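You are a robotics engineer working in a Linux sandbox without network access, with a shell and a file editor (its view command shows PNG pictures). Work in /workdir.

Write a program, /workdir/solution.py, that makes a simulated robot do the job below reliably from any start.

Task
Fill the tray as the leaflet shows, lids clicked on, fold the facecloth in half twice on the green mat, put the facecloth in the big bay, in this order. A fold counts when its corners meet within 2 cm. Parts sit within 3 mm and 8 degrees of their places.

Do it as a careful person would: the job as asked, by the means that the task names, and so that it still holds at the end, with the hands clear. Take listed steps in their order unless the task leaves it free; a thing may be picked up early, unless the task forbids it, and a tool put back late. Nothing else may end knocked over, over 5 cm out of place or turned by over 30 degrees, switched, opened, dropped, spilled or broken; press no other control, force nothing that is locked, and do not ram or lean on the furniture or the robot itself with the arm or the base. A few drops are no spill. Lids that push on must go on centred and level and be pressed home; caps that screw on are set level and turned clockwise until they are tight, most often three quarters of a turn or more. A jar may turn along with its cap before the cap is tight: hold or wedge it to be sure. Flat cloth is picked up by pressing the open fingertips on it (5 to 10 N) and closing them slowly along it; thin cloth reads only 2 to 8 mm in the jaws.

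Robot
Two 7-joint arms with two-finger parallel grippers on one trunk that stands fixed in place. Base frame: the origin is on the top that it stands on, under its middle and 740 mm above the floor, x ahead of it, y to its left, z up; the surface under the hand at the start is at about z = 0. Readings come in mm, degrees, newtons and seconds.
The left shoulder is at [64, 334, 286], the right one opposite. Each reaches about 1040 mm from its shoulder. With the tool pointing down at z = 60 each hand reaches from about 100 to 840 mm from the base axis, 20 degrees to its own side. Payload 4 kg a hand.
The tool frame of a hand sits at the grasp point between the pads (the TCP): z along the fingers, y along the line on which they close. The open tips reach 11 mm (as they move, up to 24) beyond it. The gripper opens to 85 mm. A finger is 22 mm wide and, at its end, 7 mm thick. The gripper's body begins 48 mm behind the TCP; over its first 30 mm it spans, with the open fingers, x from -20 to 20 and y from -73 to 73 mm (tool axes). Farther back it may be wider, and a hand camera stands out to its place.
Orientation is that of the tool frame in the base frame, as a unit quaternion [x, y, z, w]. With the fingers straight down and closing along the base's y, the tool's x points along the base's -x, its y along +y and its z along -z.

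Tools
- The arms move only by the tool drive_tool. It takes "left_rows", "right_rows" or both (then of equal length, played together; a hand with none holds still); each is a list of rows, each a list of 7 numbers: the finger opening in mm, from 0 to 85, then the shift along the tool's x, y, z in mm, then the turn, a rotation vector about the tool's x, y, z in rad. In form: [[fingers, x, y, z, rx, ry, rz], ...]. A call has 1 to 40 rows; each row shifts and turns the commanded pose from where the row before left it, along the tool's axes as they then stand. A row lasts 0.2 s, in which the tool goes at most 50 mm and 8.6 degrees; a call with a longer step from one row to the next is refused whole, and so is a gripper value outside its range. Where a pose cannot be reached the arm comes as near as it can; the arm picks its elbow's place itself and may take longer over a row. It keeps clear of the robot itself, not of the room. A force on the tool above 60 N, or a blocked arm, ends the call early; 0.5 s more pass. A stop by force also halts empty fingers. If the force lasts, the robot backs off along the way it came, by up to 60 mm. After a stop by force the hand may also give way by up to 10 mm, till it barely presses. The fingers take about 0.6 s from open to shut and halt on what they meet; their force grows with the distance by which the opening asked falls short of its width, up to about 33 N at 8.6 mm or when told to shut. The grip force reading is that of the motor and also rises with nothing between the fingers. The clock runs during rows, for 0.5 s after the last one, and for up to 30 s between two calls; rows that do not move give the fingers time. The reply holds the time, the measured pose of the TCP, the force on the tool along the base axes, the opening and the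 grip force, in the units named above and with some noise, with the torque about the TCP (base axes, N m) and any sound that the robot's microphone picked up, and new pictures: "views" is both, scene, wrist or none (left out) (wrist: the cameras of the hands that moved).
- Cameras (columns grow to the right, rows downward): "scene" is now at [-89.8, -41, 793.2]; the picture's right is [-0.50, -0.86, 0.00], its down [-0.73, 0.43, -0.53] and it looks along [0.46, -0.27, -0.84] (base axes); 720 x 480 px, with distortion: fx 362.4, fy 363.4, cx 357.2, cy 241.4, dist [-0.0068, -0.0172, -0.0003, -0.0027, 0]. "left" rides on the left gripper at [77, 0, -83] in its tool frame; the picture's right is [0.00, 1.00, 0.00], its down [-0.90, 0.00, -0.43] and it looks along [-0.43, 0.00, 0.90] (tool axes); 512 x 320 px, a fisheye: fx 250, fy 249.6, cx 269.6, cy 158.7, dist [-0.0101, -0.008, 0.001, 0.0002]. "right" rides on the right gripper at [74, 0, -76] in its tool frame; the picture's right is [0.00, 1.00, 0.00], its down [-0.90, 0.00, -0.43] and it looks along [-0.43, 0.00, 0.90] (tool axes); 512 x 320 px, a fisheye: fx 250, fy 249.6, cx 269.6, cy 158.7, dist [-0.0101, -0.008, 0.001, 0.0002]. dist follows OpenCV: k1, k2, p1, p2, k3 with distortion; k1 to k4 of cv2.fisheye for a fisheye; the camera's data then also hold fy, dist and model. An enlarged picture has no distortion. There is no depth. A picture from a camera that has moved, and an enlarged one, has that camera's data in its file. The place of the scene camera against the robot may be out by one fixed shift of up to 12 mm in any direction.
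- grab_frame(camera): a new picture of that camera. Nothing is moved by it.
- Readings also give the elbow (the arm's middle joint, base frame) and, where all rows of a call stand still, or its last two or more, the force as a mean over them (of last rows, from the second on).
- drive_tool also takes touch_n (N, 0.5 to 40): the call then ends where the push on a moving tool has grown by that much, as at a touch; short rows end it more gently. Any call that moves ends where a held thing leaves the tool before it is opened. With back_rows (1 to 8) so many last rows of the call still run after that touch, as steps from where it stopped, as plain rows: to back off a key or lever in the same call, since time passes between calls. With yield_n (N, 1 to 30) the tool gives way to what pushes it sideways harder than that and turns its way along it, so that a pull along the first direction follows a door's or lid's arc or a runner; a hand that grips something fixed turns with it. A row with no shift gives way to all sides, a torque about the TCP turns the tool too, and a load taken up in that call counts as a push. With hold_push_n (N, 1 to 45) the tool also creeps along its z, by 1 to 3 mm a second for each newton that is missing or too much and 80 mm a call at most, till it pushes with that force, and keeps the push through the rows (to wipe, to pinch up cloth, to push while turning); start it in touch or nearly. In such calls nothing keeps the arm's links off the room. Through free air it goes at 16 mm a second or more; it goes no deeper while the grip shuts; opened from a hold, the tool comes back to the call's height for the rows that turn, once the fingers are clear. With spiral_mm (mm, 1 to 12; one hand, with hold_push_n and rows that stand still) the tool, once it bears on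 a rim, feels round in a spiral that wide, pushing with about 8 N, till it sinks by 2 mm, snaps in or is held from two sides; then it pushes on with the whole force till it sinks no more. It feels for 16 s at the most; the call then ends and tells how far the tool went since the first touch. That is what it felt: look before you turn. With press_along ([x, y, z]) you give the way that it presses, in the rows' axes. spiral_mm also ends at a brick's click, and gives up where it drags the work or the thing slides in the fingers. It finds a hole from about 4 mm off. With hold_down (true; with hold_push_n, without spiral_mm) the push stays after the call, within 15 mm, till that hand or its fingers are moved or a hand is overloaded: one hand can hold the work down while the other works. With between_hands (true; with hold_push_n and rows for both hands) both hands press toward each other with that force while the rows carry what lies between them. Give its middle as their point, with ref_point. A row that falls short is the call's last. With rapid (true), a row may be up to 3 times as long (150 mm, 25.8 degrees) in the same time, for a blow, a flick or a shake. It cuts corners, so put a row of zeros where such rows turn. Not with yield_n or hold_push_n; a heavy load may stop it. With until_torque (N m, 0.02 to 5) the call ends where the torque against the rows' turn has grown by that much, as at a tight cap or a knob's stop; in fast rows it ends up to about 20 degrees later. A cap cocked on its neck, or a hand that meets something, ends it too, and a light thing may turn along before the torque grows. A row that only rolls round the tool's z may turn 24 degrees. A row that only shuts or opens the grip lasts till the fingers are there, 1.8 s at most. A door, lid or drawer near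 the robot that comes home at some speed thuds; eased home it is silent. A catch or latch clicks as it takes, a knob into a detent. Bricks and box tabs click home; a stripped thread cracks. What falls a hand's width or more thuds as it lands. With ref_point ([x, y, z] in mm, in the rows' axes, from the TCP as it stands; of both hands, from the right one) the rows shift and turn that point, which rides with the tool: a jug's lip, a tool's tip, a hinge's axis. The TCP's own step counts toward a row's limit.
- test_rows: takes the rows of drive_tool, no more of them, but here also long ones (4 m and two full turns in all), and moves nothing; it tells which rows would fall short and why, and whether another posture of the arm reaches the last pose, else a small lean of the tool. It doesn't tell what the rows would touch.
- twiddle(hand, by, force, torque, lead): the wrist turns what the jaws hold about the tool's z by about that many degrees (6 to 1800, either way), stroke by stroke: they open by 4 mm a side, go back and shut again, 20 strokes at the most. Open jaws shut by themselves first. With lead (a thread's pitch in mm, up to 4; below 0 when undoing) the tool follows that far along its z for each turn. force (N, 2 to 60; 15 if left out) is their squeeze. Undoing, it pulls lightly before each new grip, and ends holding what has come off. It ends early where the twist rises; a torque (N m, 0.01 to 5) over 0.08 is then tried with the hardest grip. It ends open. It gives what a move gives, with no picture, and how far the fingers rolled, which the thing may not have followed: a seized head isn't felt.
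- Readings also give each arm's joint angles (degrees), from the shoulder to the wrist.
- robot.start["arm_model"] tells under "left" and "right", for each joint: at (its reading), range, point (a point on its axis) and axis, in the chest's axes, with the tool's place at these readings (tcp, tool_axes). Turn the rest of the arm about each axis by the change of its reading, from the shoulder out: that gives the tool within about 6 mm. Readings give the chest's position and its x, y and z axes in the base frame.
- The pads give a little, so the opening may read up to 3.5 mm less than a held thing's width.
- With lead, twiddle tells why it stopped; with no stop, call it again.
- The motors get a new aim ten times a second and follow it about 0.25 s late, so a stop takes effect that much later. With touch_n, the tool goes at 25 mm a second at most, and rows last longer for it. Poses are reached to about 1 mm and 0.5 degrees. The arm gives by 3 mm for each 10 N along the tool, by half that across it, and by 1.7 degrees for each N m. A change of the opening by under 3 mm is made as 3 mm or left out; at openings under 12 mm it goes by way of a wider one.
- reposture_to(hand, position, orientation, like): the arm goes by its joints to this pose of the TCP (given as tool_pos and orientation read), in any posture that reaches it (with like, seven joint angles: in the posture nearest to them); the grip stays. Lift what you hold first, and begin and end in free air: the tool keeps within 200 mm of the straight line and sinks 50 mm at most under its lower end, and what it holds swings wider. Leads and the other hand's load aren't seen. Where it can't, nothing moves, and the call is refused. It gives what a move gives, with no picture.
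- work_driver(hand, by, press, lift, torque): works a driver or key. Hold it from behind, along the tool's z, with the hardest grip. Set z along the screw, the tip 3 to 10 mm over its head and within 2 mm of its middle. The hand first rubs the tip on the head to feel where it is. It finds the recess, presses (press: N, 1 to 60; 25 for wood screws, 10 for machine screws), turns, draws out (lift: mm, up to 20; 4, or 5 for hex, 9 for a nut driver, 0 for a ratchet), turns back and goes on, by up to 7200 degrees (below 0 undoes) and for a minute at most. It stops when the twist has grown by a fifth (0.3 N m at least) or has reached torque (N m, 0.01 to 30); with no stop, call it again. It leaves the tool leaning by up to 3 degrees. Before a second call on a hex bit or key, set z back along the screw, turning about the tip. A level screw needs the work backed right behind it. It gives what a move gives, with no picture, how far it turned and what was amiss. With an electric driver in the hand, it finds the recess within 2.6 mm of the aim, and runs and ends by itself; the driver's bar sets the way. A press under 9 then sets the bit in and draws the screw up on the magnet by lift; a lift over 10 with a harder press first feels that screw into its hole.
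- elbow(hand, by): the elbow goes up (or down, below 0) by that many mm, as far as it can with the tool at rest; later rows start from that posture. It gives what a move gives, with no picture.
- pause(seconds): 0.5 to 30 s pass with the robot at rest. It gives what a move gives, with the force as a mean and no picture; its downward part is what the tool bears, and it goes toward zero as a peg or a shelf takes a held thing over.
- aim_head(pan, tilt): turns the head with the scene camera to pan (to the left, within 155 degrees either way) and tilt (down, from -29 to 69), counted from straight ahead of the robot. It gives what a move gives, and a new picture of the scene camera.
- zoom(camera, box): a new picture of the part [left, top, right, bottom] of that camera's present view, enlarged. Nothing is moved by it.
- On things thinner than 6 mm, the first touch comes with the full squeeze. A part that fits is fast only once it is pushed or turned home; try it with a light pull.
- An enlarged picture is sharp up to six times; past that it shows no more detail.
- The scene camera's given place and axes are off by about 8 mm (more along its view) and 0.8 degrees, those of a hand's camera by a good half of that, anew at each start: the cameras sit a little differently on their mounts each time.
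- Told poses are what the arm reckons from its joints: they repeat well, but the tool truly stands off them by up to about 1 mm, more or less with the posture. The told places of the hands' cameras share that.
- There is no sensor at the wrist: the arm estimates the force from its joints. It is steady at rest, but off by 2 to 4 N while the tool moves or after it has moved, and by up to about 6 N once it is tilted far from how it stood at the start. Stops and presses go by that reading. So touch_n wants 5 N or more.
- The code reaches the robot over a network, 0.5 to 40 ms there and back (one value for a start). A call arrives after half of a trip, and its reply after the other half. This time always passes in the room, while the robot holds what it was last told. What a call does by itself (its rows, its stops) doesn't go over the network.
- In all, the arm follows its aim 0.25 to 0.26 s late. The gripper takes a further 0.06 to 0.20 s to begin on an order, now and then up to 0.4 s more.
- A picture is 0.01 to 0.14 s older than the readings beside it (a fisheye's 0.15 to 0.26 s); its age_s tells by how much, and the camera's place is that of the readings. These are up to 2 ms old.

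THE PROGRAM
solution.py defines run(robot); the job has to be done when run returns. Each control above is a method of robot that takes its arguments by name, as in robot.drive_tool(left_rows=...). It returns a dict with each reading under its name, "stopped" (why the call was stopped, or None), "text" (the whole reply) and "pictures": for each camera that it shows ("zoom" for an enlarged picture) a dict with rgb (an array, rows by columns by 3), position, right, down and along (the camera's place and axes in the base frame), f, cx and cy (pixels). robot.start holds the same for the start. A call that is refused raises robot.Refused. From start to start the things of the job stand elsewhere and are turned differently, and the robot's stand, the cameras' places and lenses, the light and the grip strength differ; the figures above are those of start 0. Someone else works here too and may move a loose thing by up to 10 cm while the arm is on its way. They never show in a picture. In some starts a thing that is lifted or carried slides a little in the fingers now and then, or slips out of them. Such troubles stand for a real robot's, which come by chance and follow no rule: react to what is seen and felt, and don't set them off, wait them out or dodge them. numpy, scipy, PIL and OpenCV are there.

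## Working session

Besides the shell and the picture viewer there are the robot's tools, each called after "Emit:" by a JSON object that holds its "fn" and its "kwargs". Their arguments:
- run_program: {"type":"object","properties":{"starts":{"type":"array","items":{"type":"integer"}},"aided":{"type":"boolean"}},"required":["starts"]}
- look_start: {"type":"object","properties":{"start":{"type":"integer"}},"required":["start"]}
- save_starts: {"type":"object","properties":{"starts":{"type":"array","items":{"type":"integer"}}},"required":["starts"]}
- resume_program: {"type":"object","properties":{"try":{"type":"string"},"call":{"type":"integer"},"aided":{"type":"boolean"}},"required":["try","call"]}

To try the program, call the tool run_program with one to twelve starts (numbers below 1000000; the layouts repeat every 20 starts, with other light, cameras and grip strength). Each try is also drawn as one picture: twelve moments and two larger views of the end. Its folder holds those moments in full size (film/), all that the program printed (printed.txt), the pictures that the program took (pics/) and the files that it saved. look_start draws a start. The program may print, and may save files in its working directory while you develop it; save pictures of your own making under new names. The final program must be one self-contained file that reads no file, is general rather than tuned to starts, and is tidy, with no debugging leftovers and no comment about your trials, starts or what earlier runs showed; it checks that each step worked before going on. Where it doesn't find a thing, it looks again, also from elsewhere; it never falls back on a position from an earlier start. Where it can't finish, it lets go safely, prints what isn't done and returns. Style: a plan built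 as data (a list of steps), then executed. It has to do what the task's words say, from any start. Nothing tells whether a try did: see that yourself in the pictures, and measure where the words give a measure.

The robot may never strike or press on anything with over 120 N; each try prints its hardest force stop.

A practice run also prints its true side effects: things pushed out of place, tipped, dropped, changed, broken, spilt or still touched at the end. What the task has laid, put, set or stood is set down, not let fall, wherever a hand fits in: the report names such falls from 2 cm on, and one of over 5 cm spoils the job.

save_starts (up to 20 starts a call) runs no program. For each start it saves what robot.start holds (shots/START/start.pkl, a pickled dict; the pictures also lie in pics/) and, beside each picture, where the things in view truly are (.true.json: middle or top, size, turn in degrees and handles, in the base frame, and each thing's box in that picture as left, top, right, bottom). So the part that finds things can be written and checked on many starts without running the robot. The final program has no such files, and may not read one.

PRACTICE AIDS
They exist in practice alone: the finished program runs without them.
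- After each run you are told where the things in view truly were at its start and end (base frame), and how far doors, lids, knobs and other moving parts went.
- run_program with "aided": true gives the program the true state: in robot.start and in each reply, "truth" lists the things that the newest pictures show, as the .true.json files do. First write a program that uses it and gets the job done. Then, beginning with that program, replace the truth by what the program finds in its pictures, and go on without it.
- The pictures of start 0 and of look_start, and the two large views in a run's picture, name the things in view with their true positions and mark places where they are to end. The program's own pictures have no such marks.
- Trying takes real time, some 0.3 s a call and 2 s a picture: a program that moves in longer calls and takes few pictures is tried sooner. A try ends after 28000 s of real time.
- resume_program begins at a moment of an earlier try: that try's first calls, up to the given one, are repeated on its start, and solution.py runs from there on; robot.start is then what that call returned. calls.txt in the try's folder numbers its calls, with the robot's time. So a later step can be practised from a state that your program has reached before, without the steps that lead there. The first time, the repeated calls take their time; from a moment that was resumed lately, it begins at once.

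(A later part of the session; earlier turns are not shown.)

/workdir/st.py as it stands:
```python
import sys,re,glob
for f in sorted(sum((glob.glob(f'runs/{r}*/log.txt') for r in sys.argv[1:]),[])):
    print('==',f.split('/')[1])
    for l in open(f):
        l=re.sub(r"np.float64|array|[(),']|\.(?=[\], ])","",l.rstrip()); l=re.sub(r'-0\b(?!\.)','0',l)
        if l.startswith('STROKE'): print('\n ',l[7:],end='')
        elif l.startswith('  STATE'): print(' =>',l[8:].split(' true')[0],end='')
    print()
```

Emit:
{"fn": "run_program", "kwargs": {"starts": [156,157,158,159,160,161,162,163,166,168,169,171], "aided": true}}

```text
start 156: the program ran to its end; ended at 372 s after 138 calls; force stops 0; side effects: face towel is still touched; picture: runs/034_start156/film.png
truly, at the start (base frame, mm): soap case middle [554.0, -848.0, 10.0], turned -148.0 degrees; soap bar middle [546.0, -563.0, 12.0], turned 131.0 degrees; pocket comb middle [652.0, -585.0, 25.0], turned 45.0 degrees; toothbrush middle [589.0, -648.0, 68.0], turned -45.0 degrees; toothpaste tube middle [511.0, -666.0, 45.0], turned -1.0 degrees; balm stick middle [445.0, -710.0, 26.0], turned 110.0 degrees; soap case lid middle [730.0, -673.0, 11.0], turned 160.0 degrees; toothbrush cap middle [588.0, -761.0, 32.0], turned 4.0 degrees; balm cap middle [622.0, -471.0, 11.0], turned -123.0 degrees; facecloth middle [199.0, -187.0, 22.0], its own corners [[240.0, -123.0, 9.0], [235.0, -207.0, 2.0], [270.0, -146.0, 3.0], [54.0, -198.0, 3.0]], 24% lying open; green mat top [173.0, -251.0, 0.0], turned -45.0 degrees; big bay top [444.0, -440.0, 8.0], turned -45.0 degrees; wash set leaflet middle [556.0, -137.0, 133.0], turned -37.0 degrees; tray middle [400.0, -484.0, 17.0], turned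 -45.0 degrees; brush holder middle [633.0, -605.0, 15.0], turned -45.0 degrees
truly, at the end (base frame, mm): soap case middle [554.0, -848.0, 10.0], turned -148.0 degrees; soap bar middle [546.0, -563.0, 12.0], turned 131.0 degrees; pocket comb middle [652.0, -585.0, 25.0], turned 45.0 degrees; toothbrush middle [589.0, -648.0, 68.0], turned -45.0 degrees; toothpaste tube middle [511.0, -666.0, 45.0], turned -1.0 degrees; balm stick middle [445.0, -710.0, 26.0], turned 110.0 degrees; soap case lid middle [730.0, -673.0, 11.0], turned 160.0 degrees; toothbrush cap middle [588.0, -761.0, 32.0], turned 4.0 degrees; balm cap middle [622.0, -471.0, 11.0], turned -123.0 degrees; facecloth middle [167.0, -36.0, 17.0], its own corners [[188.0, -219.0, 10.0], [291.0, -98.0, 6.0], [126.0, 79.0, 54.0], [227.0, -2.0, 4.0]], 40% lying open; green mat top [173.0, -251.0, 0.0], turned -45.0 degrees; big bay top [444.0, -440.0, 8.0], turned -45.0 degrees; wash set leaflet middle [556.0, -137.0, 133.0], turned -37.0 degrees

start 157: the program ran to its end; ended at 367 s after 159 calls; force stops 0; side effects: none; picture: runs/034_start157/film.png
truly, at the start (base frame, mm): soap case middle [490.0, -744.0, 10.0], turned 166.0 degrees; soap bar middle [502.0, -601.0, 12.0], turned 18.0 degrees; pocket comb middle [676.0, -600.0, 25.0], turned 45.0 degrees; toothbrush middle [612.0, -662.0, 68.0], turned -45.0 degrees; toothpaste tube middle [732.0, -698.0, 45.0], turned -26.0 degrees; balm stick middle [618.0, -793.0, 26.0], turned -28.0 degrees; soap case lid middle [610.0, -537.0, 11.0], turned 54.0 degrees; toothbrush cap middle [393.0, -728.0, 32.0], turned -127.0 degrees; balm cap middle [642.0, -706.0, 11.0], turned 52.0 degrees; facecloth middle [127.0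, -192.0, 25.0], its own corners [[146.0, -89.0, 3.0], [164.0, -211.0, 3.0], [191.0, -154.0, 3.0], [-4.0, -209.0, 3.0]], 23% lying open; green mat top [173.0, -251.0, 0.0], turned -45.0 degrees; big bay top [444.0, -440.0, 8.0], turned -45.0 degrees; tray middle [400.0, -484.0, 17.0], turned -45.0 degrees; wash set leaflet middle [648.0, -215.0, 133.0], turned -29.0 degrees; brush holder middle [657.0, -619.0, 15.0], turned -45.0 degrees
truly, at the end (base frame, mm): soap case middle [490.0, -744.0, 10.0], turned 166.0 degrees; soap bar middle [502.0, -601.0, 12.0], turned 18.0 degrees; pocket comb middle [676.0, -600.0, 25.0], turned 45.0 degrees; toothbrush middle [612.0, -662.0, 68.0], turned -45.0 degrees; toothpaste tube middle [732.0, -698.0, 45.0], turned -26.0 degrees; balm stick middle [618.0, -793.0, 26.0], turned -28.0 degrees; soap case lid middle [610.0, -537.0, 11.0], turned 54.0 degrees; toothbrush cap middle [393.0, -728.0, 32.0], turned -127.0 degrees; balm cap middle [642.0, -706.0, 11.0], turned 52.0 degrees; facecloth middle [448.0, -439.0, 21.0], its own corners [[449.0, -340.0, 11.0], [447.0, -342.0, 17.0], [441.0, -337.0, 23.0], [455.0, -345.0, 28.0]], 25% lying open; green mat top [173.0, -251.0, 0.0], turned -45.0 degrees; big bay top [444.0, -440.0, 8.0], turned -45.0 degrees; wash set leaflet middle [648.0, -215.0, 133.0], turned -29.0 degrees; tray middle [400.0, -484.0, 17.0], turned -45.0 degrees

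start 158: the program ran to its end; ended at 371 s after 161 calls; force stops 0; side effects: none; picture: runs/034_start158/film.png
truly, at the start (base frame, mm): soap case middle [484.0, -693.0, 10.0], turned 36.0 degrees; soap bar middle [568.0, -541.0, 12.0], turned 154.0 degrees; pocket comb middle [675.0, -565.0, 25.0], turned 47.0 degrees; toothbrush middle [615.0, -630.0, 68.0], turned -43.0 degrees; toothpaste tube middle [576.0, -716.0, 45.0], turned -153.0 degrees; balm stick middle [519.0, -837.0, 26.0], turned 16.0 degrees; soap case lid middle [694.0, -646.0, 11.0], turned -136.0 degrees; toothbrush cap middle [523.0, -625.0, 32.0], turned -43.0 degrees; balm cap middle [553.0, -767.0, 11.0], turned -104.0 degrees; facecloth middle [131.0, -196.0, 23.0], its own corners [[156.0, -103.0, 6.0], [170.0, -212.0, 3.0], [186.0, -154.0, 3.0], [0.0, -202.0, 3.0]], 21% lying open; green mat top [173.0, -251.0, 0.0], turned -45.0 degrees; big bay top [444.0, -440.0, 8.0], turned -45.0 degrees; tray middle [400.0, -484.0, 17.0], turned -45.0 degrees; brush holder middle [657.0, -585.0, 15.0], turned -43.0 degrees; wash set leaflet middle [566.0, -174.0, 133.0], turned -29.0 degrees
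truly, at the end (base frame, mm): soap case middle [484.0, -693.0, 10.0], turned 36.0 degrees; soap bar middle [568.0, -541.0, 12.0], turned 154.0 degrees; pocket comb middle [675.0, -565.0, 25.0], turned 47.0 degrees; toothbrush middle [615.0, -630.0, 68.0], turned -43.0 degrees; toothpaste tube middle [576.0, -716.0, 45.0], turned -153.0 degrees; balm stick middle [519.0, -837.0, 26.0], turned 16.0 degrees; soap case lid middle [694.0, -646.0, 11.0], turned -136.0 degrees; toothbrush cap middle [523.0, -625.0, 32.0], turned -43.0 degrees; balm cap middle [553.0, -767.0, 11.0], turned -104.0 degrees; facecloth middle [443.0, -429.0, 21.0], its own corners [[457.0, -334.0, 30.0], [443.0, -325.0, 21.0], [440.0, -331.0, 16.0], [444.0, -332.0, 11.0]], 26% lying open; green mat top [173.0, -251.0, 0.0], turned -45.0 degrees; big bay top [444.0, -440.0, 8.0], turned -45.0 degrees; wash set leaflet middle [566.0, -174.0, 133.0], turned -29.0 degrees; tray middle [400.0, -484.0, 17.0], turned -45.0 degrees

start 159: the program ran to its end; ended at 370 s after 131 calls; force stops 0; side effects: face towel is still touched; picture: runs/034_start159/film.png
truly, at the start (base frame, mm): soap case middle [428.0, -692.0, 10.0], turned 64.0 degrees; soap bar middle [514.0, -754.0, 12.0], turned -24.0 degrees; pocket comb middle [683.0, -572.0, 25.0], turned 40.0 degrees; toothbrush middle [615.0, -629.0, 68.0], turned -50.0 degrees; toothpaste tube middle [518.0, -876.0, 45.0], turned 163.0 degrees; balm stick middle [551.0, -813.0, 26.0], turned 57.0 degrees; soap case lid middle [709.0, -743.0, 11.0], turned -45.0 degrees; toothbrush cap middle [523.0, -608.0, 32.0], turned 72.0 degrees; balm cap middle [599.0, -825.0, 11.0], turned -86.0 degrees; facecloth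 middle [117.0, -156.0, 22.0], its own corners [[142.0, -83.0, 15.0], [156.0, -175.0, 3.0], [187.0, -123.0, 3.0], [-22.0, -162.0, 3.0]], 24% lying open; green mat top [173.0, -251.0, 0.0], turned -45.0 degrees; big bay top [444.0, -440.0, 8.0], turned -45.0 degrees; wash set leaflet middle [620.0, -208.0, 133.0], turned -45.0 degrees; tray middle [400.0, -484.0, 17.0], turned -45.0 degrees
truly, at the end (base frame, mm): soap case middle [428.0, -692.0, 10.0], turned 64.0 degrees; soap bar middle [514.0, -754.0, 12.0], turned -24.0 degrees; pocket comb middle [683.0, -572.0, 25.0], turned 40.0 degrees; toothbrush middle [615.0, -629.0, 68.0], turned -50.0 degrees; toothpaste tube middle [518.0, -876.0, 45.0], turned 163.0 degrees; balm stick middle [551.0, -813.0, 26.0], turned 57.0 degrees; soap case lid middle [709.0, -743.0, 11.0], turned -45.0 degrees; toothbrush cap middle [523.0, -608.0, 32.0], turned 72.0 degrees; balm cap middle [599.0, -825.0, 11.0], turned -86.0 degrees; facecloth middle [320.0, -126.0, 172.0], its own corners [[425.0, -174.0, 284.0], [319.0, -227.0, 40.0], [210.0, -21.0, 54.0], [262.0, -35.0, 271.0]], 16% lying open; green mat top [173.0, -251.0, 0.0], turned -45.0 degrees; big bay top [444.0, -440.0, 8.0], turned -45.0 degrees; wash set leaflet middle [620.0, -208.0, 133.0], turned -45.0 degrees; tray middle [400.0, -484.0, 17.0], turned -45.0 degrees

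start 160: the program ran to its end; ended at 377 s after 140 calls; force stops 0; side effects: face towel is still touched; picture: runs/034_start160/film.png
truly, at the start (base frame, mm): soap case middle [451.0, -696.0, 10.0], turned 165.0 degrees; soap bar middle [649.0, -738.0, 12.0], turned 161.0 degrees; pocket comb middle [645.0, -601.0, 25.0], turned 45.0 degrees; toothbrush middle [582.0, -664.0, 68.0], turned -45.0 degrees; toothpaste tube middle [745.0, -601.0, 45.0], turned 160.0 degrees; balm stick middle [549.0, -762.0, 26.0], turned 20.0 degrees; soap case lid middle [627.0, -503.0, 11.0], turned 29.0 degrees; toothbrush cap middle [511.0, -811.0, 32.0], turned -115.0 degrees; balm cap middle [526.0, -600.0, 11.0], turned 88.0 degrees; facecloth middle [205.0, -238.0, 22.0], its own corners [[247.0, -168.0, 12.0], [242.0, -257.0, 2.0], [291.0, -222.0, 3.0], [63.0, -239.0, 3.0]], 24% lying open; green mat top [173.0, -251.0, 0.0], turned -45.0 degrees; big bay top [444.0, -440.0, 8.0], turned -45.0 degrees; tray middle [400.0, -484.0, 17.0], turned -45.0 degrees; brush holder middle [626.0, -620.0, 15.0], turned -45.0 degrees; wash set leaflet middle [649.0, -260.0, 133.0], turned -38.0 degrees
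truly, at the end (base frame, mm): soap case middle [451.0, -696.0, 10.0], turned 165.0 degrees; soap bar middle [649.0, -738.0, 12.0], turned 161.0 degrees; pocket comb middle [645.0, -601.0, 25.0], turned 45.0 degrees; toothbrush middle [582.0, -664.0, 68.0], turned -45.0 degrees; toothpaste tube middle [745.0, -601.0, 45.0], turned 160.0 degrees; balm stick middle [549.0, -762.0, 26.0], turned 20.0 degrees; soap case lid middle [627.0, -503.0, 11.0], turned 29.0 degrees; toothbrush cap middle [511.0, -811.0, 32.0], turned -115.0 degrees; balm cap middle [526.0, -600.0, 11.0], turned 88.0 degrees; facecloth middle [291.0, -325.0, 15.0], its own corners [[313.0, -334.0, 8.0], [268.0, -300.0, 3.0], [397.0, -329.0, 4.0], [274.0, -210.0, 1.0]], 33% lying open; green mat top [173.0, -251.0, 0.0], turned -45.0 degrees; big bay top [444.0, -440.0, 8.0], turned -45.0 degrees; tray middle [400.0, -484.0, 17.0], turned -45.0 degrees; wash set leaflet middle [649.0, -260.0, 133.0], turned -38.0 degrees

start 161: the program ran to its end; ended at 371 s after 159 calls; force stops 0; side effects: none; picture: runs/034_start161/film.png
truly, at the start (base frame, mm): soap case middle [489.0, -744.0, 10.0], turned -19.0 degrees; soap bar middle [476.0, -626.0, 12.0], turned 48.0 degrees; pocket comb middle [714.0, -501.0, 25.0], turned 42.0 degrees; toothbrush middle [648.0, -560.0, 68.0], turned -48.0 degrees; toothpaste tube middle [535.0, -660.0, 45.0], turned 161.0 degrees; balm stick middle [566.0, -812.0, 26.0], turned -52.0 degrees; soap case lid middle [798.0, -573.0, 11.0], turned 29.0 degrees; toothbrush cap middle [395.0, -692.0, 32.0], turned 159.0 degrees; balm cap middle [631.0, -651.0, 11.0], turned 28.0 degrees; facecloth middle [143.0, -178.0, 21.0],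 its own corners [[129.0, -112.0, 22.0], [180.0, -174.0, 2.0], [165.0, -120.0, 3.0], [18.0, -249.0, 6.0]], 24% lying open; green mat top [173.0, -251.0, 0.0], turned -45.0 degrees; big bay top [444.0, -440.0, 8.0], turned -45.0 degrees; wash set leaflet middle [630.0, -140.0, 133.0], turned -40.0 degrees; tray middle [400.0, -484.0, 17.0], turned -45.0 degrees
truly, at the end (base frame, mm): soap case middle [489.0, -744.0, 10.0], turned -19.0 degrees; soap bar middle [476.0, -626.0, 12.0], turned 48.0 degrees; pocket comb middle [714.0, -501.0, 25.0], turned 42.0 degrees; toothbrush middle [648.0, -560.0, 68.0], turned -48.0 degrees; toothpaste tube middle [535.0, -660.0, 45.0], turned 161.0 degrees; balm stick middle [566.0, -812.0, 26.0], turned -52.0 degrees; soap case lid middle [798.0, -573.0, 11.0], turned 29.0 degrees; toothbrush cap middle [395.0, -692.0, 32.0], turned 159.0 degrees; balm cap middle [631.0, -651.0, 11.0], turned 28.0 degrees; facecloth middle [446.0, -427.0, 21.0], its own corners [[460.0, -329.0, 11.0], [451.0, -328.0, 16.0], [447.0, -324.0, 22.0], [454.0, -333.0, 28.0]], 26% lying open; green mat top [173.0, -251.0, 0.0], turned -45.0 degrees; big bay top [444.0, -440.0, 8.0], turned -45.0 degrees; wash set leaflet middle [630.0, -140.0, 133.0], turned -40.0 degrees; tray middle [400.0, -484.0, 17.0], turned -45.0 degrees

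start 162: the program ran to its end; ended at 372 s after 160 calls; force stops 0; side effects: none; picture: runs/034_start162/film.png
truly, at the start (base frame, mm): soap case middle [435.0, -702.0, 10.0], turned -146.0 degrees; soap bar middle [595.0, -874.0, 12.0], turned -51.0 degrees; pocket comb middle [631.0, -599.0, 25.0], turned 48.0 degrees; toothbrush middle [572.0, -666.0, 68.0], turned -42.0 degrees; toothpaste tube middle [609.0, -502.0, 45.0], turned -21.0 degrees; balm stick middle [707.0, -724.0, 26.0], turned 53.0 degrees; soap case lid middle [552.0, -564.0, 11.0], turned -145.0 degrees; toothbrush cap middle [698.0, -651.0, 32.0], turned 70.0 degrees; balm cap middle [490.0, -610.0, 11.0], turned 170.0 degrees; facecloth middle [112.0, -214.0, 21.0], its own corners [[109.0, -142.0, 18.0], [152.0, -211.0, 2.0], [170.0, -147.0, 3.0], [-18.0, -282.0, 5.0]], 24% lying open; green mat top [173.0, -251.0, 0.0], turned -45.0 degrees; big bay top [444.0, -440.0, 8.0], turned -45.0 degrees; tray middle [400.0, -484.0, 17.0], turned -45.0 degrees; brush holder middle [613.0, -619.0, 15.0], turned -42.0 degrees; wash set leaflet middle [668.0, -296.0, 133.0], turned -46.0 degrees
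truly, at the end (base frame, mm): soap case middle [435.0, -702.0, 10.0], turned -146.0 degrees; soap bar middle [595.0, -874.0, 12.0], turned -51.0 degrees; pocket comb middle [631.0, -599.0, 25.0], turned 48.0 degrees; toothbrush middle [572.0, -666.0, 68.0], turned -42.0 degrees; toothpaste tube middle [609.0, -502.0, 45.0], turned -21.0 degrees; balm stick middle [707.0, -724.0, 26.0], turned 53.0 degrees; soap case lid middle [552.0, -564.0, 11.0], turned -145.0 degrees; toothbrush cap middle [698.0, -651.0, 32.0], turned 70.0 degrees; balm cap middle [490.0, -610.0, 11.0], turned 170.0 degrees; facecloth middle [451.0, -429.0, 21.0], its own corners [[442.0, -323.0, 12.0], [438.0, -326.0, 18.0], [455.0, -331.0, 24.0], [468.0, -340.0, 30.0]], 26% lying open; green mat top [173.0, -251.0, 0.0], turned -45.0 degrees; big bay top [444.0, -440.0, 8.0], turned -45.0 degrees; wash set leaflet middle [668.0, -296.0, 133.0], turned -46.0 degrees; tray middle [400.0, -484.0, 17.0], turned -45.0 degrees

start 163: the program ran to its end; ended at 362 s after 160 calls; force stops 0; side effects: none; picture: runs/034_start163/film.png
truly, at the start (base frame, mm): soap case middle [610.0, -789.0, 10.0], turned -41.0 degrees; soap bar middle [439.0, -735.0, 12.0], turned 168.0 degrees; pocket comb middle [627.0, -637.0, 25.0], turned 41.0 degrees; toothbrush middle [559.0, -695.0, 68.0], turned -49.0 degrees; toothpaste tube middle [720.0, -729.0, 45.0], turned 119.0 degrees; balm stick middle [691.0, -682.0, 26.0], turned 130.0 degrees; soap case lid middle [579.0, -547.0, 11.0], turned 67.0 degrees; toothbrush cap middle [394.0, -682.0, 32.0], turned 125.0 degrees; balm cap middle [744.0, -649.0, 11.0], turned 90.0 degrees; facecloth middle [186.0, -208.0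, 22.0], its own corners [[202.0, -138.0, 18.0], [224.0, -219.0, 2.0], [253.0, -166.0, 3.0], [41.0, -217.0, 5.0]], 23% lying open; green mat top [173.0, -251.0, 0.0], turned -45.0 degrees; big bay top [444.0, -440.0, 8.0], turned -45.0 degrees; wash set leaflet middle [609.0, -259.0, 133.0], turned -48.0 degrees; tray middle [400.0, -484.0, 17.0], turned -45.0 degrees
truly, at the end (base frame, mm): soap case middle [610.0, -789.0, 10.0], turned -41.0 degrees; soap bar middle [439.0, -735.0, 12.0], turned 168.0 degrees; pocket comb middle [627.0, -637.0, 25.0], turned 41.0 degrees; toothbrush middle [559.0, -695.0, 68.0], turned -49.0 degrees; toothpaste tube middle [720.0, -729.0, 45.0], turned 119.0 degrees; balm stick middle [691.0, -682.0, 26.0], turned 130.0 degrees; soap case lid middle [579.0, -547.0, 11.0], turned 67.0 degrees; toothbrush cap middle [394.0, -682.0, 32.0], turned 125.0 degrees; balm cap middle [744.0, -649.0, 11.0], turned 90.0 degrees; facecloth middle [448.0, -430.0, 20.0], its own corners [[472.0, -340.0, 30.0], [454.0, -329.0, 24.0], [453.0, -331.0, 17.0], [455.0, -330.0, 11.0]], 27% lying open; green mat top [173.0, -251.0, 0.0], turned -45.0 degrees; big bay top [444.0, -440.0, 8.0], turned -45.0 degrees; wash set leaflet middle [609.0, -259.0, 133.0], turned -48.0 degrees; tray middle [400.0, -484.0, 17.0], turned -45.0 degrees

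start 166: the program ran to its end; ended at 380 s after 143 calls; force stops 0; side effects: face towel is still touched; picture: runs/034_start166/film.png
truly, at the start (base frame, mm): soap case middle [432.0, -705.0, 10.0], turned 43.0 degrees; soap bar middle [514.0, -621.0, 12.0], turned 45.0 degrees; pocket comb middle [684.0, -565.0, 25.0], turned 35.0 degrees; toothbrush middle [612.0, -617.0, 68.0], turned -55.0 degrees; toothpaste tube middle [746.0, -622.0, 45.0], turned -48.0 degrees; balm stick middle [464.0, -788.0, 26.0], turned 148.0 degrees; soap case lid middle [577.0, -521.0, 11.0], turned 41.0 degrees; toothbrush cap middle [633.0, -446.0, 32.0], turned 127.0 degrees; balm cap middle [669.0, -691.0, 11.0], turned -32.0 degrees; facecloth middle [105.0, -163.0, 22.0], its own corners [[136.0, -96.0, 27.0], [138.0, -186.0, 2.0], [181.0, -133.0, 3.0], [-34.0, -153.0, 3.0]], 24% lying open; green mat top [173.0, -251.0, 0.0], turned -45.0 degrees; big bay top [444.0, -440.0, 8.0], turned -45.0 degrees; wash set leaflet middle [667.0, -278.0, 133.0], turned -50.0 degrees; tray middle [400.0, -484.0, 17.0], turned -45.0 degrees; brush holder middle [662.0, -581.0, 15.0], turned -55.0 degrees
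truly, at the end (base frame, mm): soap case middle [432.0, -705.0, 10.0], turned 43.0 degrees; soap bar middle [514.0, -621.0, 12.0], turned 45.0 degrees; pocket comb middle [684.0, -565.0, 25.0], turned 35.0 degrees; toothbrush middle [612.0, -617.0, 68.0], turned -55.0 degrees; toothpaste tube middle [746.0, -622.0, 45.0], turned -48.0 degrees; balm stick middle [464.0, -788.0, 26.0], turned 148.0 degrees; soap case lid middle [577.0, -521.0, 11.0], turned 41.0 degrees; toothbrush cap middle [633.0, -446.0, 32.0], turned 127.0 degrees; balm cap middle [669.0, -691.0, 11.0], turned -32.0 degrees; facecloth middle [215.0, -257.0, 27.0], its own corners [[198.0, -64.0, 3.0], [404.0, -278.0, 3.0], [280.0, -353.0, 68.0], [98.0, -189.0, 67.0]], 63% lying open; green mat top [173.0, -251.0, 0.0], turned -45.0 degrees; big bay top [444.0, -440.0, 8.0], turned -45.0 degrees; tray middle [400.0, -484.0, 17.0], turned -45.0 degrees; wash set leaflet middle [667.0, -278.0, 133.0], turned -50.0 degrees

start 168: the program ran to its end; ended at 402 s after 164 calls; force stops 0; side effects: face towel is still touched; picture: runs/034_start168/film.png
truly, at the start (base frame, mm): soap case middle [448.0, -706.0, 10.0], turned 75.0 degrees; soap bar middle [770.0, -653.0, 12.0], turned -124.0 degrees; pocket comb middle [628.0, -621.0, 25.0], turned 48.0 degrees; toothbrush middle [568.0, -687.0, 68.0], turned -42.0 degrees; toothpaste tube middle [617.0, -539.0, 45.0], turned 39.0 degrees; balm stick middle [586.0, -488.0, 26.0], turned -46.0 degrees; soap case lid middle [522.0, -589.0, 11.0], turned 42.0 degrees; toothbrush cap middle [484.0, -800.0, 32.0], turned 72.0 degrees; balm cap middle [634.0, -763.0, 11.0], turned -47.0 degrees; facecloth middle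 [120.0, -155.0, 22.0], its own corners [[130.0, -78.0, 17.0], [157.0, -161.0, 2.0], [191.0, -126.0, 20.0], [-16.0, -191.0, 5.0]], 22% lying open; green mat top [173.0, -251.0, 0.0], turned -45.0 degrees; big bay top [444.0, -440.0, 8.0], turned -45.0 degrees; wash set leaflet middle [672.0, -297.0, 133.0], turned -50.0 degrees; tray middle [400.0, -484.0, 17.0], turned -45.0 degrees
truly, at the end (base frame, mm): soap case middle [448.0, -706.0, 10.0], turned 75.0 degrees; soap bar middle [770.0, -653.0, 12.0], turned -124.0 degrees; pocket comb middle [628.0, -621.0, 25.0], turned 48.0 degrees; toothbrush middle [568.0, -687.0, 68.0], turned -42.0 degrees; toothpaste tube middle [617.0, -539.0, 45.0], turned 39.0 degrees; balm stick middle [586.0, -488.0, 26.0], turned -46.0 degrees; soap case lid middle [522.0, -589.0, 11.0], turned 42.0 degrees; toothbrush cap middle [484.0, -800.0, 32.0], turned 72.0 degrees; balm cap middle [634.0, -763.0, 11.0], turned -47.0 degrees; facecloth middle [323.0, -122.0, 177.0], its own corners [[439.0, -184.0, 39.0], [221.0, -3.0, 53.0], [247.0, -15.0, 257.0], [425.0, -197.0, 271.0]], 17% lying open; green mat top [173.0, -251.0, 0.0], turned -45.0 degrees; big bay top [444.0, -440.0, 8.0], turned -45.0 degrees; wash set leaflet middle [672.0, -297.0, 133.0], turned -50.0 degrees; tray middle [400.0, -484.0, 17.0], turned -45.0 degrees

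start 169: the program ran to its end; ended at 367 s after 159 calls; force stops 0; side effects: none; picture: runs/034_start169/film.png
truly, at the start (base frame, mm): soap case middle [441.0, -678.0, 10.0], turned 62.0 degrees; soap bar middle [690.0, -456.0, 12.0], turned -48.0 degrees; pocket comb middle [652.0, -585.0, 25.0], turned 45.0 degrees; toothbrush middle [589.0, -648.0, 68.0], turned -45.0 degrees; toothpaste tube middle [540.0, -842.0, 45.0], turned 11.0 degrees; balm stick middle [297.0, -676.0, 26.0], turned -77.0 degrees; soap case lid middle [728.0, -666.0, 11.0], turned 73.0 degrees; toothbrush cap middle [556.0, -549.0, 32.0], turned -74.0 degrees; balm cap middle [528.0, -581.0, 11.0], turned 147.0 degrees; facecloth middle [137.0, -183.0, 23.0], its own corners [[159.0, -119.0, 21.0], [173.0, -197.0, 3.0], [193.0, -131.0, 3.0], [11.0, -203.0, 4.0]], 22% lying open; green mat top [173.0, -251.0, 0.0], turned -45.0 degrees; big bay top [444.0, -440.0, 8.0], turned -45.0 degrees; wash set leaflet middle [521.0, -166.0, 133.0], turned -53.0 degrees
truly, at the end (base frame, mm): soap case middle [441.0, -678.0, 10.0], turned 62.0 degrees; soap bar middle [690.0, -456.0, 12.0], turned -48.0 degrees; pocket comb middle [652.0, -585.0, 25.0], turned 45.0 degrees; toothbrush middle [589.0, -648.0, 68.0], turned -45.0 degrees; toothpaste tube middle [540.0, -842.0, 45.0], turned 11.0 degrees; balm stick middle [297.0, -676.0, 26.0], turned -77.0 degrees; soap case lid middle [728.0, -666.0, 11.0], turned 73.0 degrees; toothbrush cap middle [556.0, -549.0, 32.0], turned -74.0 degrees; balm cap middle [528.0, -581.0, 11.0], turned 147.0 degrees; facecloth middle [444.0, -434.0, 22.0], its own corners [[442.0, -326.0, 12.0], [404.0, -370.0, 38.0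], [450.0, -346.0, 17.0], [456.0, -350.0, 22.0]], 27% lying open; green mat top [173.0, -251.0, 0.0], turned -45.0 degrees; big bay top [444.0, -440.0, 8.0], turned -45.0 degrees; wash set leaflet middle [521.0, -166.0, 133.0], turned -53.0 degrees; tray middle [400.0, -484.0, 17.0], turned -45.0 degrees

start 171: the program ran to its end; ended at 411 s after 173 calls; force stops 0; side effects: none; picture: runs/034_start171/film.png
truly, at the start (base frame, mm): soap case middle [518.0, -607.0, 10.0], turned -163.0 degrees; soap bar middle [666.0, -720.0, 12.0], turned -54.0 degrees; pocket comb middle [629.0, -612.0, 25.0], turned 46.0 degrees; toothbrush middle [567.0, -675.0, 68.0], turned -44.0 degrees; toothpaste tube middle [471.0, -791.0, 45.0], turned -8.0 degrees; balm stick middle [498.0, -713.0, 26.0], turned -139.0 degrees; soap case lid middle [609.0, -508.0, 11.0], turned -146.0 degrees; toothbrush cap middle [741.0, -641.0, 32.0], turned -166.0 degrees; balm cap middle [453.0, -672.0, 11.0], turned -173.0 degrees; facecloth middle [113.0, -166.0, 22.0], its own corners [[132.0, -98.0, 21.0], [151.0, -174.0, 2.0], [193.0, -145.0, 10.0], [-26.0, -192.0, 3.0]], 23% lying open; green mat top [173.0, -251.0, 0.0], turned -45.0 degrees; big bay top [444.0, -440.0, 8.0], turned -45.0 degrees; tray middle [400.0, -484.0, 17.0], turned -45.0 degrees; wash set leaflet middle [605.0, -188.0, 133.0], turned -62.0 degrees; brush holder middle [610.0, -631.0, 15.0], turned -44.0 degrees
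truly, at the end (base frame, mm): soap case middle [518.0, -607.0, 10.0], turned -163.0 degrees; soap bar middle [666.0, -720.0, 12.0], turned -54.0 degrees; pocket comb middle [629.0, -612.0, 25.0], turned 46.0 degrees; toothbrush middle [567.0, -675.0, 68.0], turned -44.0 degrees; toothpaste tube middle [471.0, -791.0, 45.0], turned -8.0 degrees; balm stick middle [498.0, -713.0, 26.0], turned -139.0 degrees; soap case lid middle [609.0, -508.0, 11.0], turned -146.0 degrees; toothbrush cap middle [741.0, -641.0, 32.0], turned -166.0 degrees; balm cap middle [453.0, -672.0, 11.0], turned -173.0 degrees; facecloth middle [275.0, -179.0, 6.0], its own corners [[229.0, -13.0, 5.0], [426.0, -231.0, 17.0], [291.0, -377.0, 5.0], [81.0, -170.0, 3.0]], 73% lying open; green mat top [173.0, -251.0, 0.0], turned -45.0 degrees; big bay top [444.0, -440.0, 8.0], turned -45.0 degrees; tray middle [400.0, -484.0, 17.0], turned -45.0 degrees; brush holder middle [610.0, -631.0, 15.0], turned -44.0 degrees; wash set leaflet middle [605.0, -188.0, 133.0], turned -62.0 degrees
```

```bash
cd /workdir && python3 fd.py 034 | cut -c5-; python3 fa.py 034 | cut -c5-140 | sed 's/grip.*hemy/hemy/'; python3 fe.py 034 | cut -c5-; python3 st.py 034 | sed 's/moved BL \(\[[^]]*\]\).*\] => TL/BL\1 => TL/' | grep -v "^$"
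```

```text
157 | p  17   8 t  2.2 f 5.5 ln  2 z 3.8 cz  3 drag 15 off  -2 | p -14   2 t  3.6 f 2.1 ln 12 z 5.1 cz  1 drag -5 off   4
158 | p  16   0 t -0.6 f 1.8 ln  2 z 3.3 cz 10 drag  0 off  -5 | p -17  -1 t  2.5 f 2.3 ln  8 z 4.7 cz  2 drag -1 off   4
161 | p  14  -2 t  0.2 f 3.5 ln  2 z 3.9 cz  8 drag  2 off  -7 | p -15   4 t  3.3 f 2.3 ln 12 z 4.8 cz  1 drag  1 off   2
162 | p  13   3 t  1.9 f 3.1 ln  2 z 3.6 cz  2 drag  4 off  -4 | p -13   3 t  3.3 f 4.2 ln 12 z 4.6 cz  1 drag  3 off   5
163 | p  16  -2 t  0.3 f 3.1 ln  2 z 3.6 cz  4 drag  3 off  -6 | p -14   3 t  3.0 f 2.4 ln 12 z 4.4 cz  1 drag -3 off   5
168 | p  18   5 t  1.8 f 1.8 ln  2 z 3.4 cz  3 drag 13 off -73 | p -14   1 t  3.0 f 2.5 ln 12 z 5.0 cz  1 drag -8 off   8
169 | p  13   4 t  1.5 f 3.5 ln  2 z 3.0 cz  2 drag  5 off -50 | p -13   3 t  3.1 f 4.0 ln 12 z 4.5 cz  1 drag  2 off   6
171 | p  17   4 t  2.1 f 2.3 ln  2 z 3.6 cz  3 drag 13 off -70 | p -14   1 t  2.7 f 2.6 ln 12 z 4.5 cz  1 drag -7 off -56
157 hemy 160 yaw   0 held   -8  -69 |  -5  -57 z 14 12  end   -6   -2 |  -9    4 z 10 12 meas 6.58 n117
158 hemy 152 yaw  -1 held   -8  -51 | -11  -56 z 24 11  end  -10   -5 |  -8    4 z  9 19 meas 4.1 n119
161 hemy 158 yaw   1 held  -12  -51 |  -6  -61 z 23 13  end  -11   -7 | -11    2 z 10 13 meas 8.03 n117
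162 hemy 156 yaw   0 held   -4  -64 |  -7  -60 z 11 12  end   -4   -4 | -12    5 z 11 10 meas 11.29 n118
163 hemy 152 yaw  -0 held  -10  -53 |  -7  -59 z 18 11  end  -11   -6 | -10    5 z 10 12 meas 7.04 n118
168 hemy 160 yaw   0 held   -9  -66 |  -6  -54 z 12 11  end   10  -73 | -13    8 z 28  9 meas 75.0 n116
169 hemy 158 yaw   1 held   -7  -61 |  -9  -59 z 11 12  end    1  -50 | -13    6 z 35 11 meas 66.5 n117
171 hemy 156 yaw   0 held   -7  -64 |  -6  -52 z 12 12  end    1  -70 |  -5  -56 z 24 18 meas 70.5 n118
158 p-BR   3   2 TR-BR  -8 t  0.7 w 7.7 cz BR  3 TR 18 ref-BL  -7  -1 | BR-ref   5   3 (y+p   5) TR-ref  -8
163 p-BR   3   3 TR-BR -10 t  0.5 w 8.1 cz BR 12 TR 26 ref-BL  -9  -1 | BR-ref  16  -2 (y+p   0) TR-ref  -1
157 p-BR   4   1 TR-BR  -9 t  0.3 w 8.0 cz BR 15 TR 23 ref-BL  -9  -0 | BR-ref   2  -0 (y+p   1) TR-ref  -8
161 p-BR   4   0 TR-BR -11 t  0.5 w 7.7 cz BR  4 TR 32 ref-BL -11  -4 | BR-ref   0  -4 (y+p  -4) TR-ref  -5
169 p-BR   4  -0 TR-BR -13 t  0.4 w 8.1 cz BR  5 TR 39 ref-BL   3  -0 | BR-ref  17  -3 (y+p  -3) TR-ref  11
162 p-BR   5   1 TR-BR -12 t  0.5 w 7.9 cz BR  6 TR 31 ref-BL  -7  -0 | BR-ref  19   0 (y+p   1) TR-ref   9
== 034_start156
== 034_start157
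 => L [-6 -1 6] R [-9 5 5] => TL [-5 1 5] TR [-17 1 11] BR [-8 -1 17]
  n137 z 17.0 [17.9 3.6] [[-10 1]] BL[0 0] => TL [-5 1 5] TR [-18 1 10] BR [-9 -1 17]
  n142 z 17.0 [17.2 3.4] [[10 -1]] BL[0 0] => TL [-5 1 5] TR [-16 1 12] BR [-1 3 17]
  n144 z 17.0 [16.8 3.5] [[0 -6]] BL[1 1] => TL [-6 0 5] TR [-16 1 12] BR [-1 2 17]
  n146 z 17.0 [16.8 2.7] [[-2 6]] BL[-1 -1] => TL [-5 1 5] TR [-16 1 12] BR [0 3 17]
== 034_start158
 => L [-10 -6 6] R [-9 4 16] => TL [-8 -5 5] TR [-15 2 10] BR [-2 2 20]
  n139 z 20.0 [20.0 1.1] [[-10 0]] BL[0 0] => TL [-8 -5 5] TR [-16 3 9] BR [-3 3 20]
  n144 z 20.0 [20.8 0.2] [[10 0]] BL[0 0] => TL [-8 -5 6] TR [-13 1 10] BR [3 1 20]
  n146 z 20.0 [19.5 0.5] [[0 -6]] BL[0 0] => TL [-8 -5 6] TR [-12 2 11] BR [4 2 20]
  n148 z 20.0 [19.3 0.6] [[-6 6]] BL[0 0] => TL [-8 -5 6] TR [-12 2 11] BR [4 2 20]
== 034_start159
== 034_start160
== 034_start161
 => L [-11 -7 5] R [-11 2 7] => TL [-11 -8 4] TR [-16 -7 10] BR [-11 -8 16]
  n137 z 20.0 [20.5 0.8] [[-10 0]] BL[0 0] => TL [-11 -8 4] TR [-16 -7 9] BR [-11 -8 16]
  n142 z 20.0 [20.6 1.0] [[10 0]] BL[0 0] => TL [-11 -8 5] TR [-16 -8 10] BR [-7 -8 17]
  n144 z 20.0 [19.2 0.7] [[0 -6]] BL[0 0] => TL [-11 -8 5] TR [-16 -8 10] BR [-7 -8 17]
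  n146 z 20.0 [19.2 1.4] [[4 6]] BL[0 0] => TL [-11 -8 5] TR [-16 -8 10] BR [-7 -8 17]
== 034_start162
 => L [-4 -4 5] R [-13 4 7] => TL [-5 -5 6] TR [2 2 15] BR [13 0 20]
  n138 z 14.0 [13.7 2.3] [[-10 0]] BL[-4 -1] => TL [-4 -4 6] TR [3 3 14] BR [13 1 20]
  n143 z 14.0 [14.1 1.9] [[10 0]] BL[0 0] => TL [-4 -4 6] TR [3 3 16] BR [18 3 19]
  n145 z 14.0 [13.3 0.8] [[0 -6]] BL[0 0] => TL [-4 -4 6] TR [3 3 17] BR [18 3 19]
  n147 z 14.0 [13.6 3.4] [[-21 6]] BL[-19 -1] => TL [-4 -4 6] TR [2 2 16] BR [16 4 19]
== 034_start163
 => L [-11 -6 7] R [-10 4 9] => TL [-9 -6 6] TR [-10 -4 13] BR [7 -4 18]
  n138 z 17.0 [17.5 1.2] [[-10 0]] BL[0 0] => TL [-9 -6 6] TR [-10 -4 13] BR [7 -4 18]
  n143 z 17.0 [16.2 0.6] [[10 0]] BL[0 0] => TL [-9 -6 6] TR [-10 -4 13] BR [7 -4 18]
  n145 z 17.0 [16.6 -0.2] [[0 -6]] BL[0 0] => TL [-9 -6 6] TR [-10 -4 13] BR [7 -4 18]
  n147 z 17.0 [17.3 0.4] [[-10 6]] BL[0 0] => TL [-9 -6 6] TR [-10 -4 13] BR [7 -4 18]
== 034_start166
== 034_start168
 => L [5 -73 22] R [-11 9 3]
== 034_start169
 => L [2 -49 28] R [-13 6 4] => TL [1 -54 24] TR [14 -3 4] BR [21 -3 10]
  n137 z 17.0 [17.6 0.7] [[-10 0]] BL[0 0] => TL [0 -54 24] TR [14 -3 4] BR [21 -3 10]
  n142 z 17.0 [17.4 0.8] [[10 0]] BL[0 0] => TL [2 -57 24] TR [16 -3 4] BR [25 -3 9]
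  n144 z 17.0 [17.3 0.7] [[0 -6]] BL[1 1] => TL [2 -58 24] TR [17 -4 4] BR [26 -3 9]
  n146 z 17.0 [17.2 1.6] [[-29 6]] BL[-6 0] => TL [0 -57 23] TR [16 -3 4] BR [23 -3 9]
== 034_start171
 => L [-4 -70 18] R [-9 -55 9]
```

```bash
cd /workdir && python3 cl.py 034_start156 034_start159 034_start160 034_start166 034_start168 034_start171 | sed 's/short[0-9]*//g; s/ > >//g; s/see[0-9]* //g' | cut -c1-130 | tr '\n' ' ' | sed 's/==/\n==/g'
```

```text
== 034_start156   .24 S0 PL w11.1 0:52  | .26 PR w8.4 1:23   .24 PL w8.4 3:61 lay173 >  | .31 PL w7.6 0:21 lay254 >   .33 S0 PR w8.9 3:50  | .33 PL w8.4 3:28 guard   .27 S0 PL w8.9 2:47  | .41 PR w4.1 1:32   .26 PL w7.6 2:12 lay224 >  | .5 PL w6.8 2:2 lay213 >   .27 S0 PL w7.3 3:33 if time.time()-T0>CAP[0]: raise TimeoutError TimeoutError END 371.7 1755.78 
== 034_start159   .24 S0 PL w8.8 0:55  | .24 PR w7.3 1:57   .28 PL w8.4 0:61 lay238 >  | .24 PL w2.4 3:15 lay289 >   .31 S1  | .31 PR w5.6 0:53   .21  | .21 PL w4.5 1:60 lay169 >   .28 PL w4.5 1:18 lay184 >  | .35 S0 PR w4.5 0:19   .5 PL w4.9 1:33 lay334 >  | .41 PL w8.4 3:18 > if time.time()-T0>CAP[0]: raise TimeoutError TimeoutError END 370.3 1755.23 
== 034_start160   .24 S0 PL w8.9 3:53  | .42 PR w7.6 1:27   .34 PL w4.0 3:67 lay276 >  | .35   .38 PL w5.0 3:79 lay260 >  | .34 PL w3.6 0:29 lay239 >   .35 S1 PL w4.3 3:25 PR w6.9 1:8 >  | .39 S0 PR w5.0 3:27   .41 PL w4.0 2:61 lay320 >  | .32 PL w3.6 2:19 >LOST >   .37 S0 PR w5.9 3:15 if time.time()-T0>CAP[0]: raise TimeoutError TimeoutError END 376.5 1752.55 
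== 034_start166   .24 S0 PL w6.5 0:49  | .38 PR w7.2 2:21   .43 PL w4.9 0:87 lay296 >  | .38 PL w4.6 3:17 lay229 >   .57 S1 PL w4.2 0:34 PR w6.8 2:23  | .34 S-1 PL w4.6 1:29   .38 PR w10.6 0:21  | .38 PL w9.9 1:7   .33 PR w4.2 2:23  | .45 PL w6.5 0:59 lay335 >   .35 PL w4.6 3:22 lay232 > if time.time()-T0>CAP[0]: raise TimeoutError TimeoutError END 380.4 1765.52 
== 034_start168   .22 S0 PL w11.0 0:51  | .41 PR w8.4 2:21   .56 PL w5.3 0:83 lay333 >  | .38 PL w6.8 1:17 lay251 >   .73 S1 PL w6.8 0:23 PR w6.8 3:23  | .76 S-1 PL w6.1 1:22 PR w6.5 2:18 > GAP 6 75.0 true [14 73 285 287 297 297] n116   .51 S0 PR w11.0 3:79  | .5 PL w6.5 1:19   .53 PR w4.2 3:18  | .4 PL w6.1 1:78 lay335 >   .52 PL w4.6 0:17 > if time.time()-T0>CAP[0]: raise TimeoutError TimeoutError END 402.3 1759.78 
== 034_start171   .23 S0 PL w9.4 0:48  | .51 PR w4.0 2:18   .59 PL w4.3 0:82 lay334 >  | .36 PL w5.0 3:17 lay247 >   .73 S1 PL w4.0 0:24 PR w4.0 3:22  | .77 S-1 PL w4.3 1:22 PR w4.0 2:18 > GAP 6 70.5 true [56 70 291 296 297 303] n118   .5 S0 PR w4.3 2:15  | .42 PL w2.5 0:87 lay324 >   .61 PL w5.8 3:15 lay209 >  | .64 S1 PL w4.3 0:23 PR w4.0 1:22   .73 S-1 if time.time()-T0>CAP[0]: raise TimeoutError TimeoutError END 411.0 1751.44 
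```

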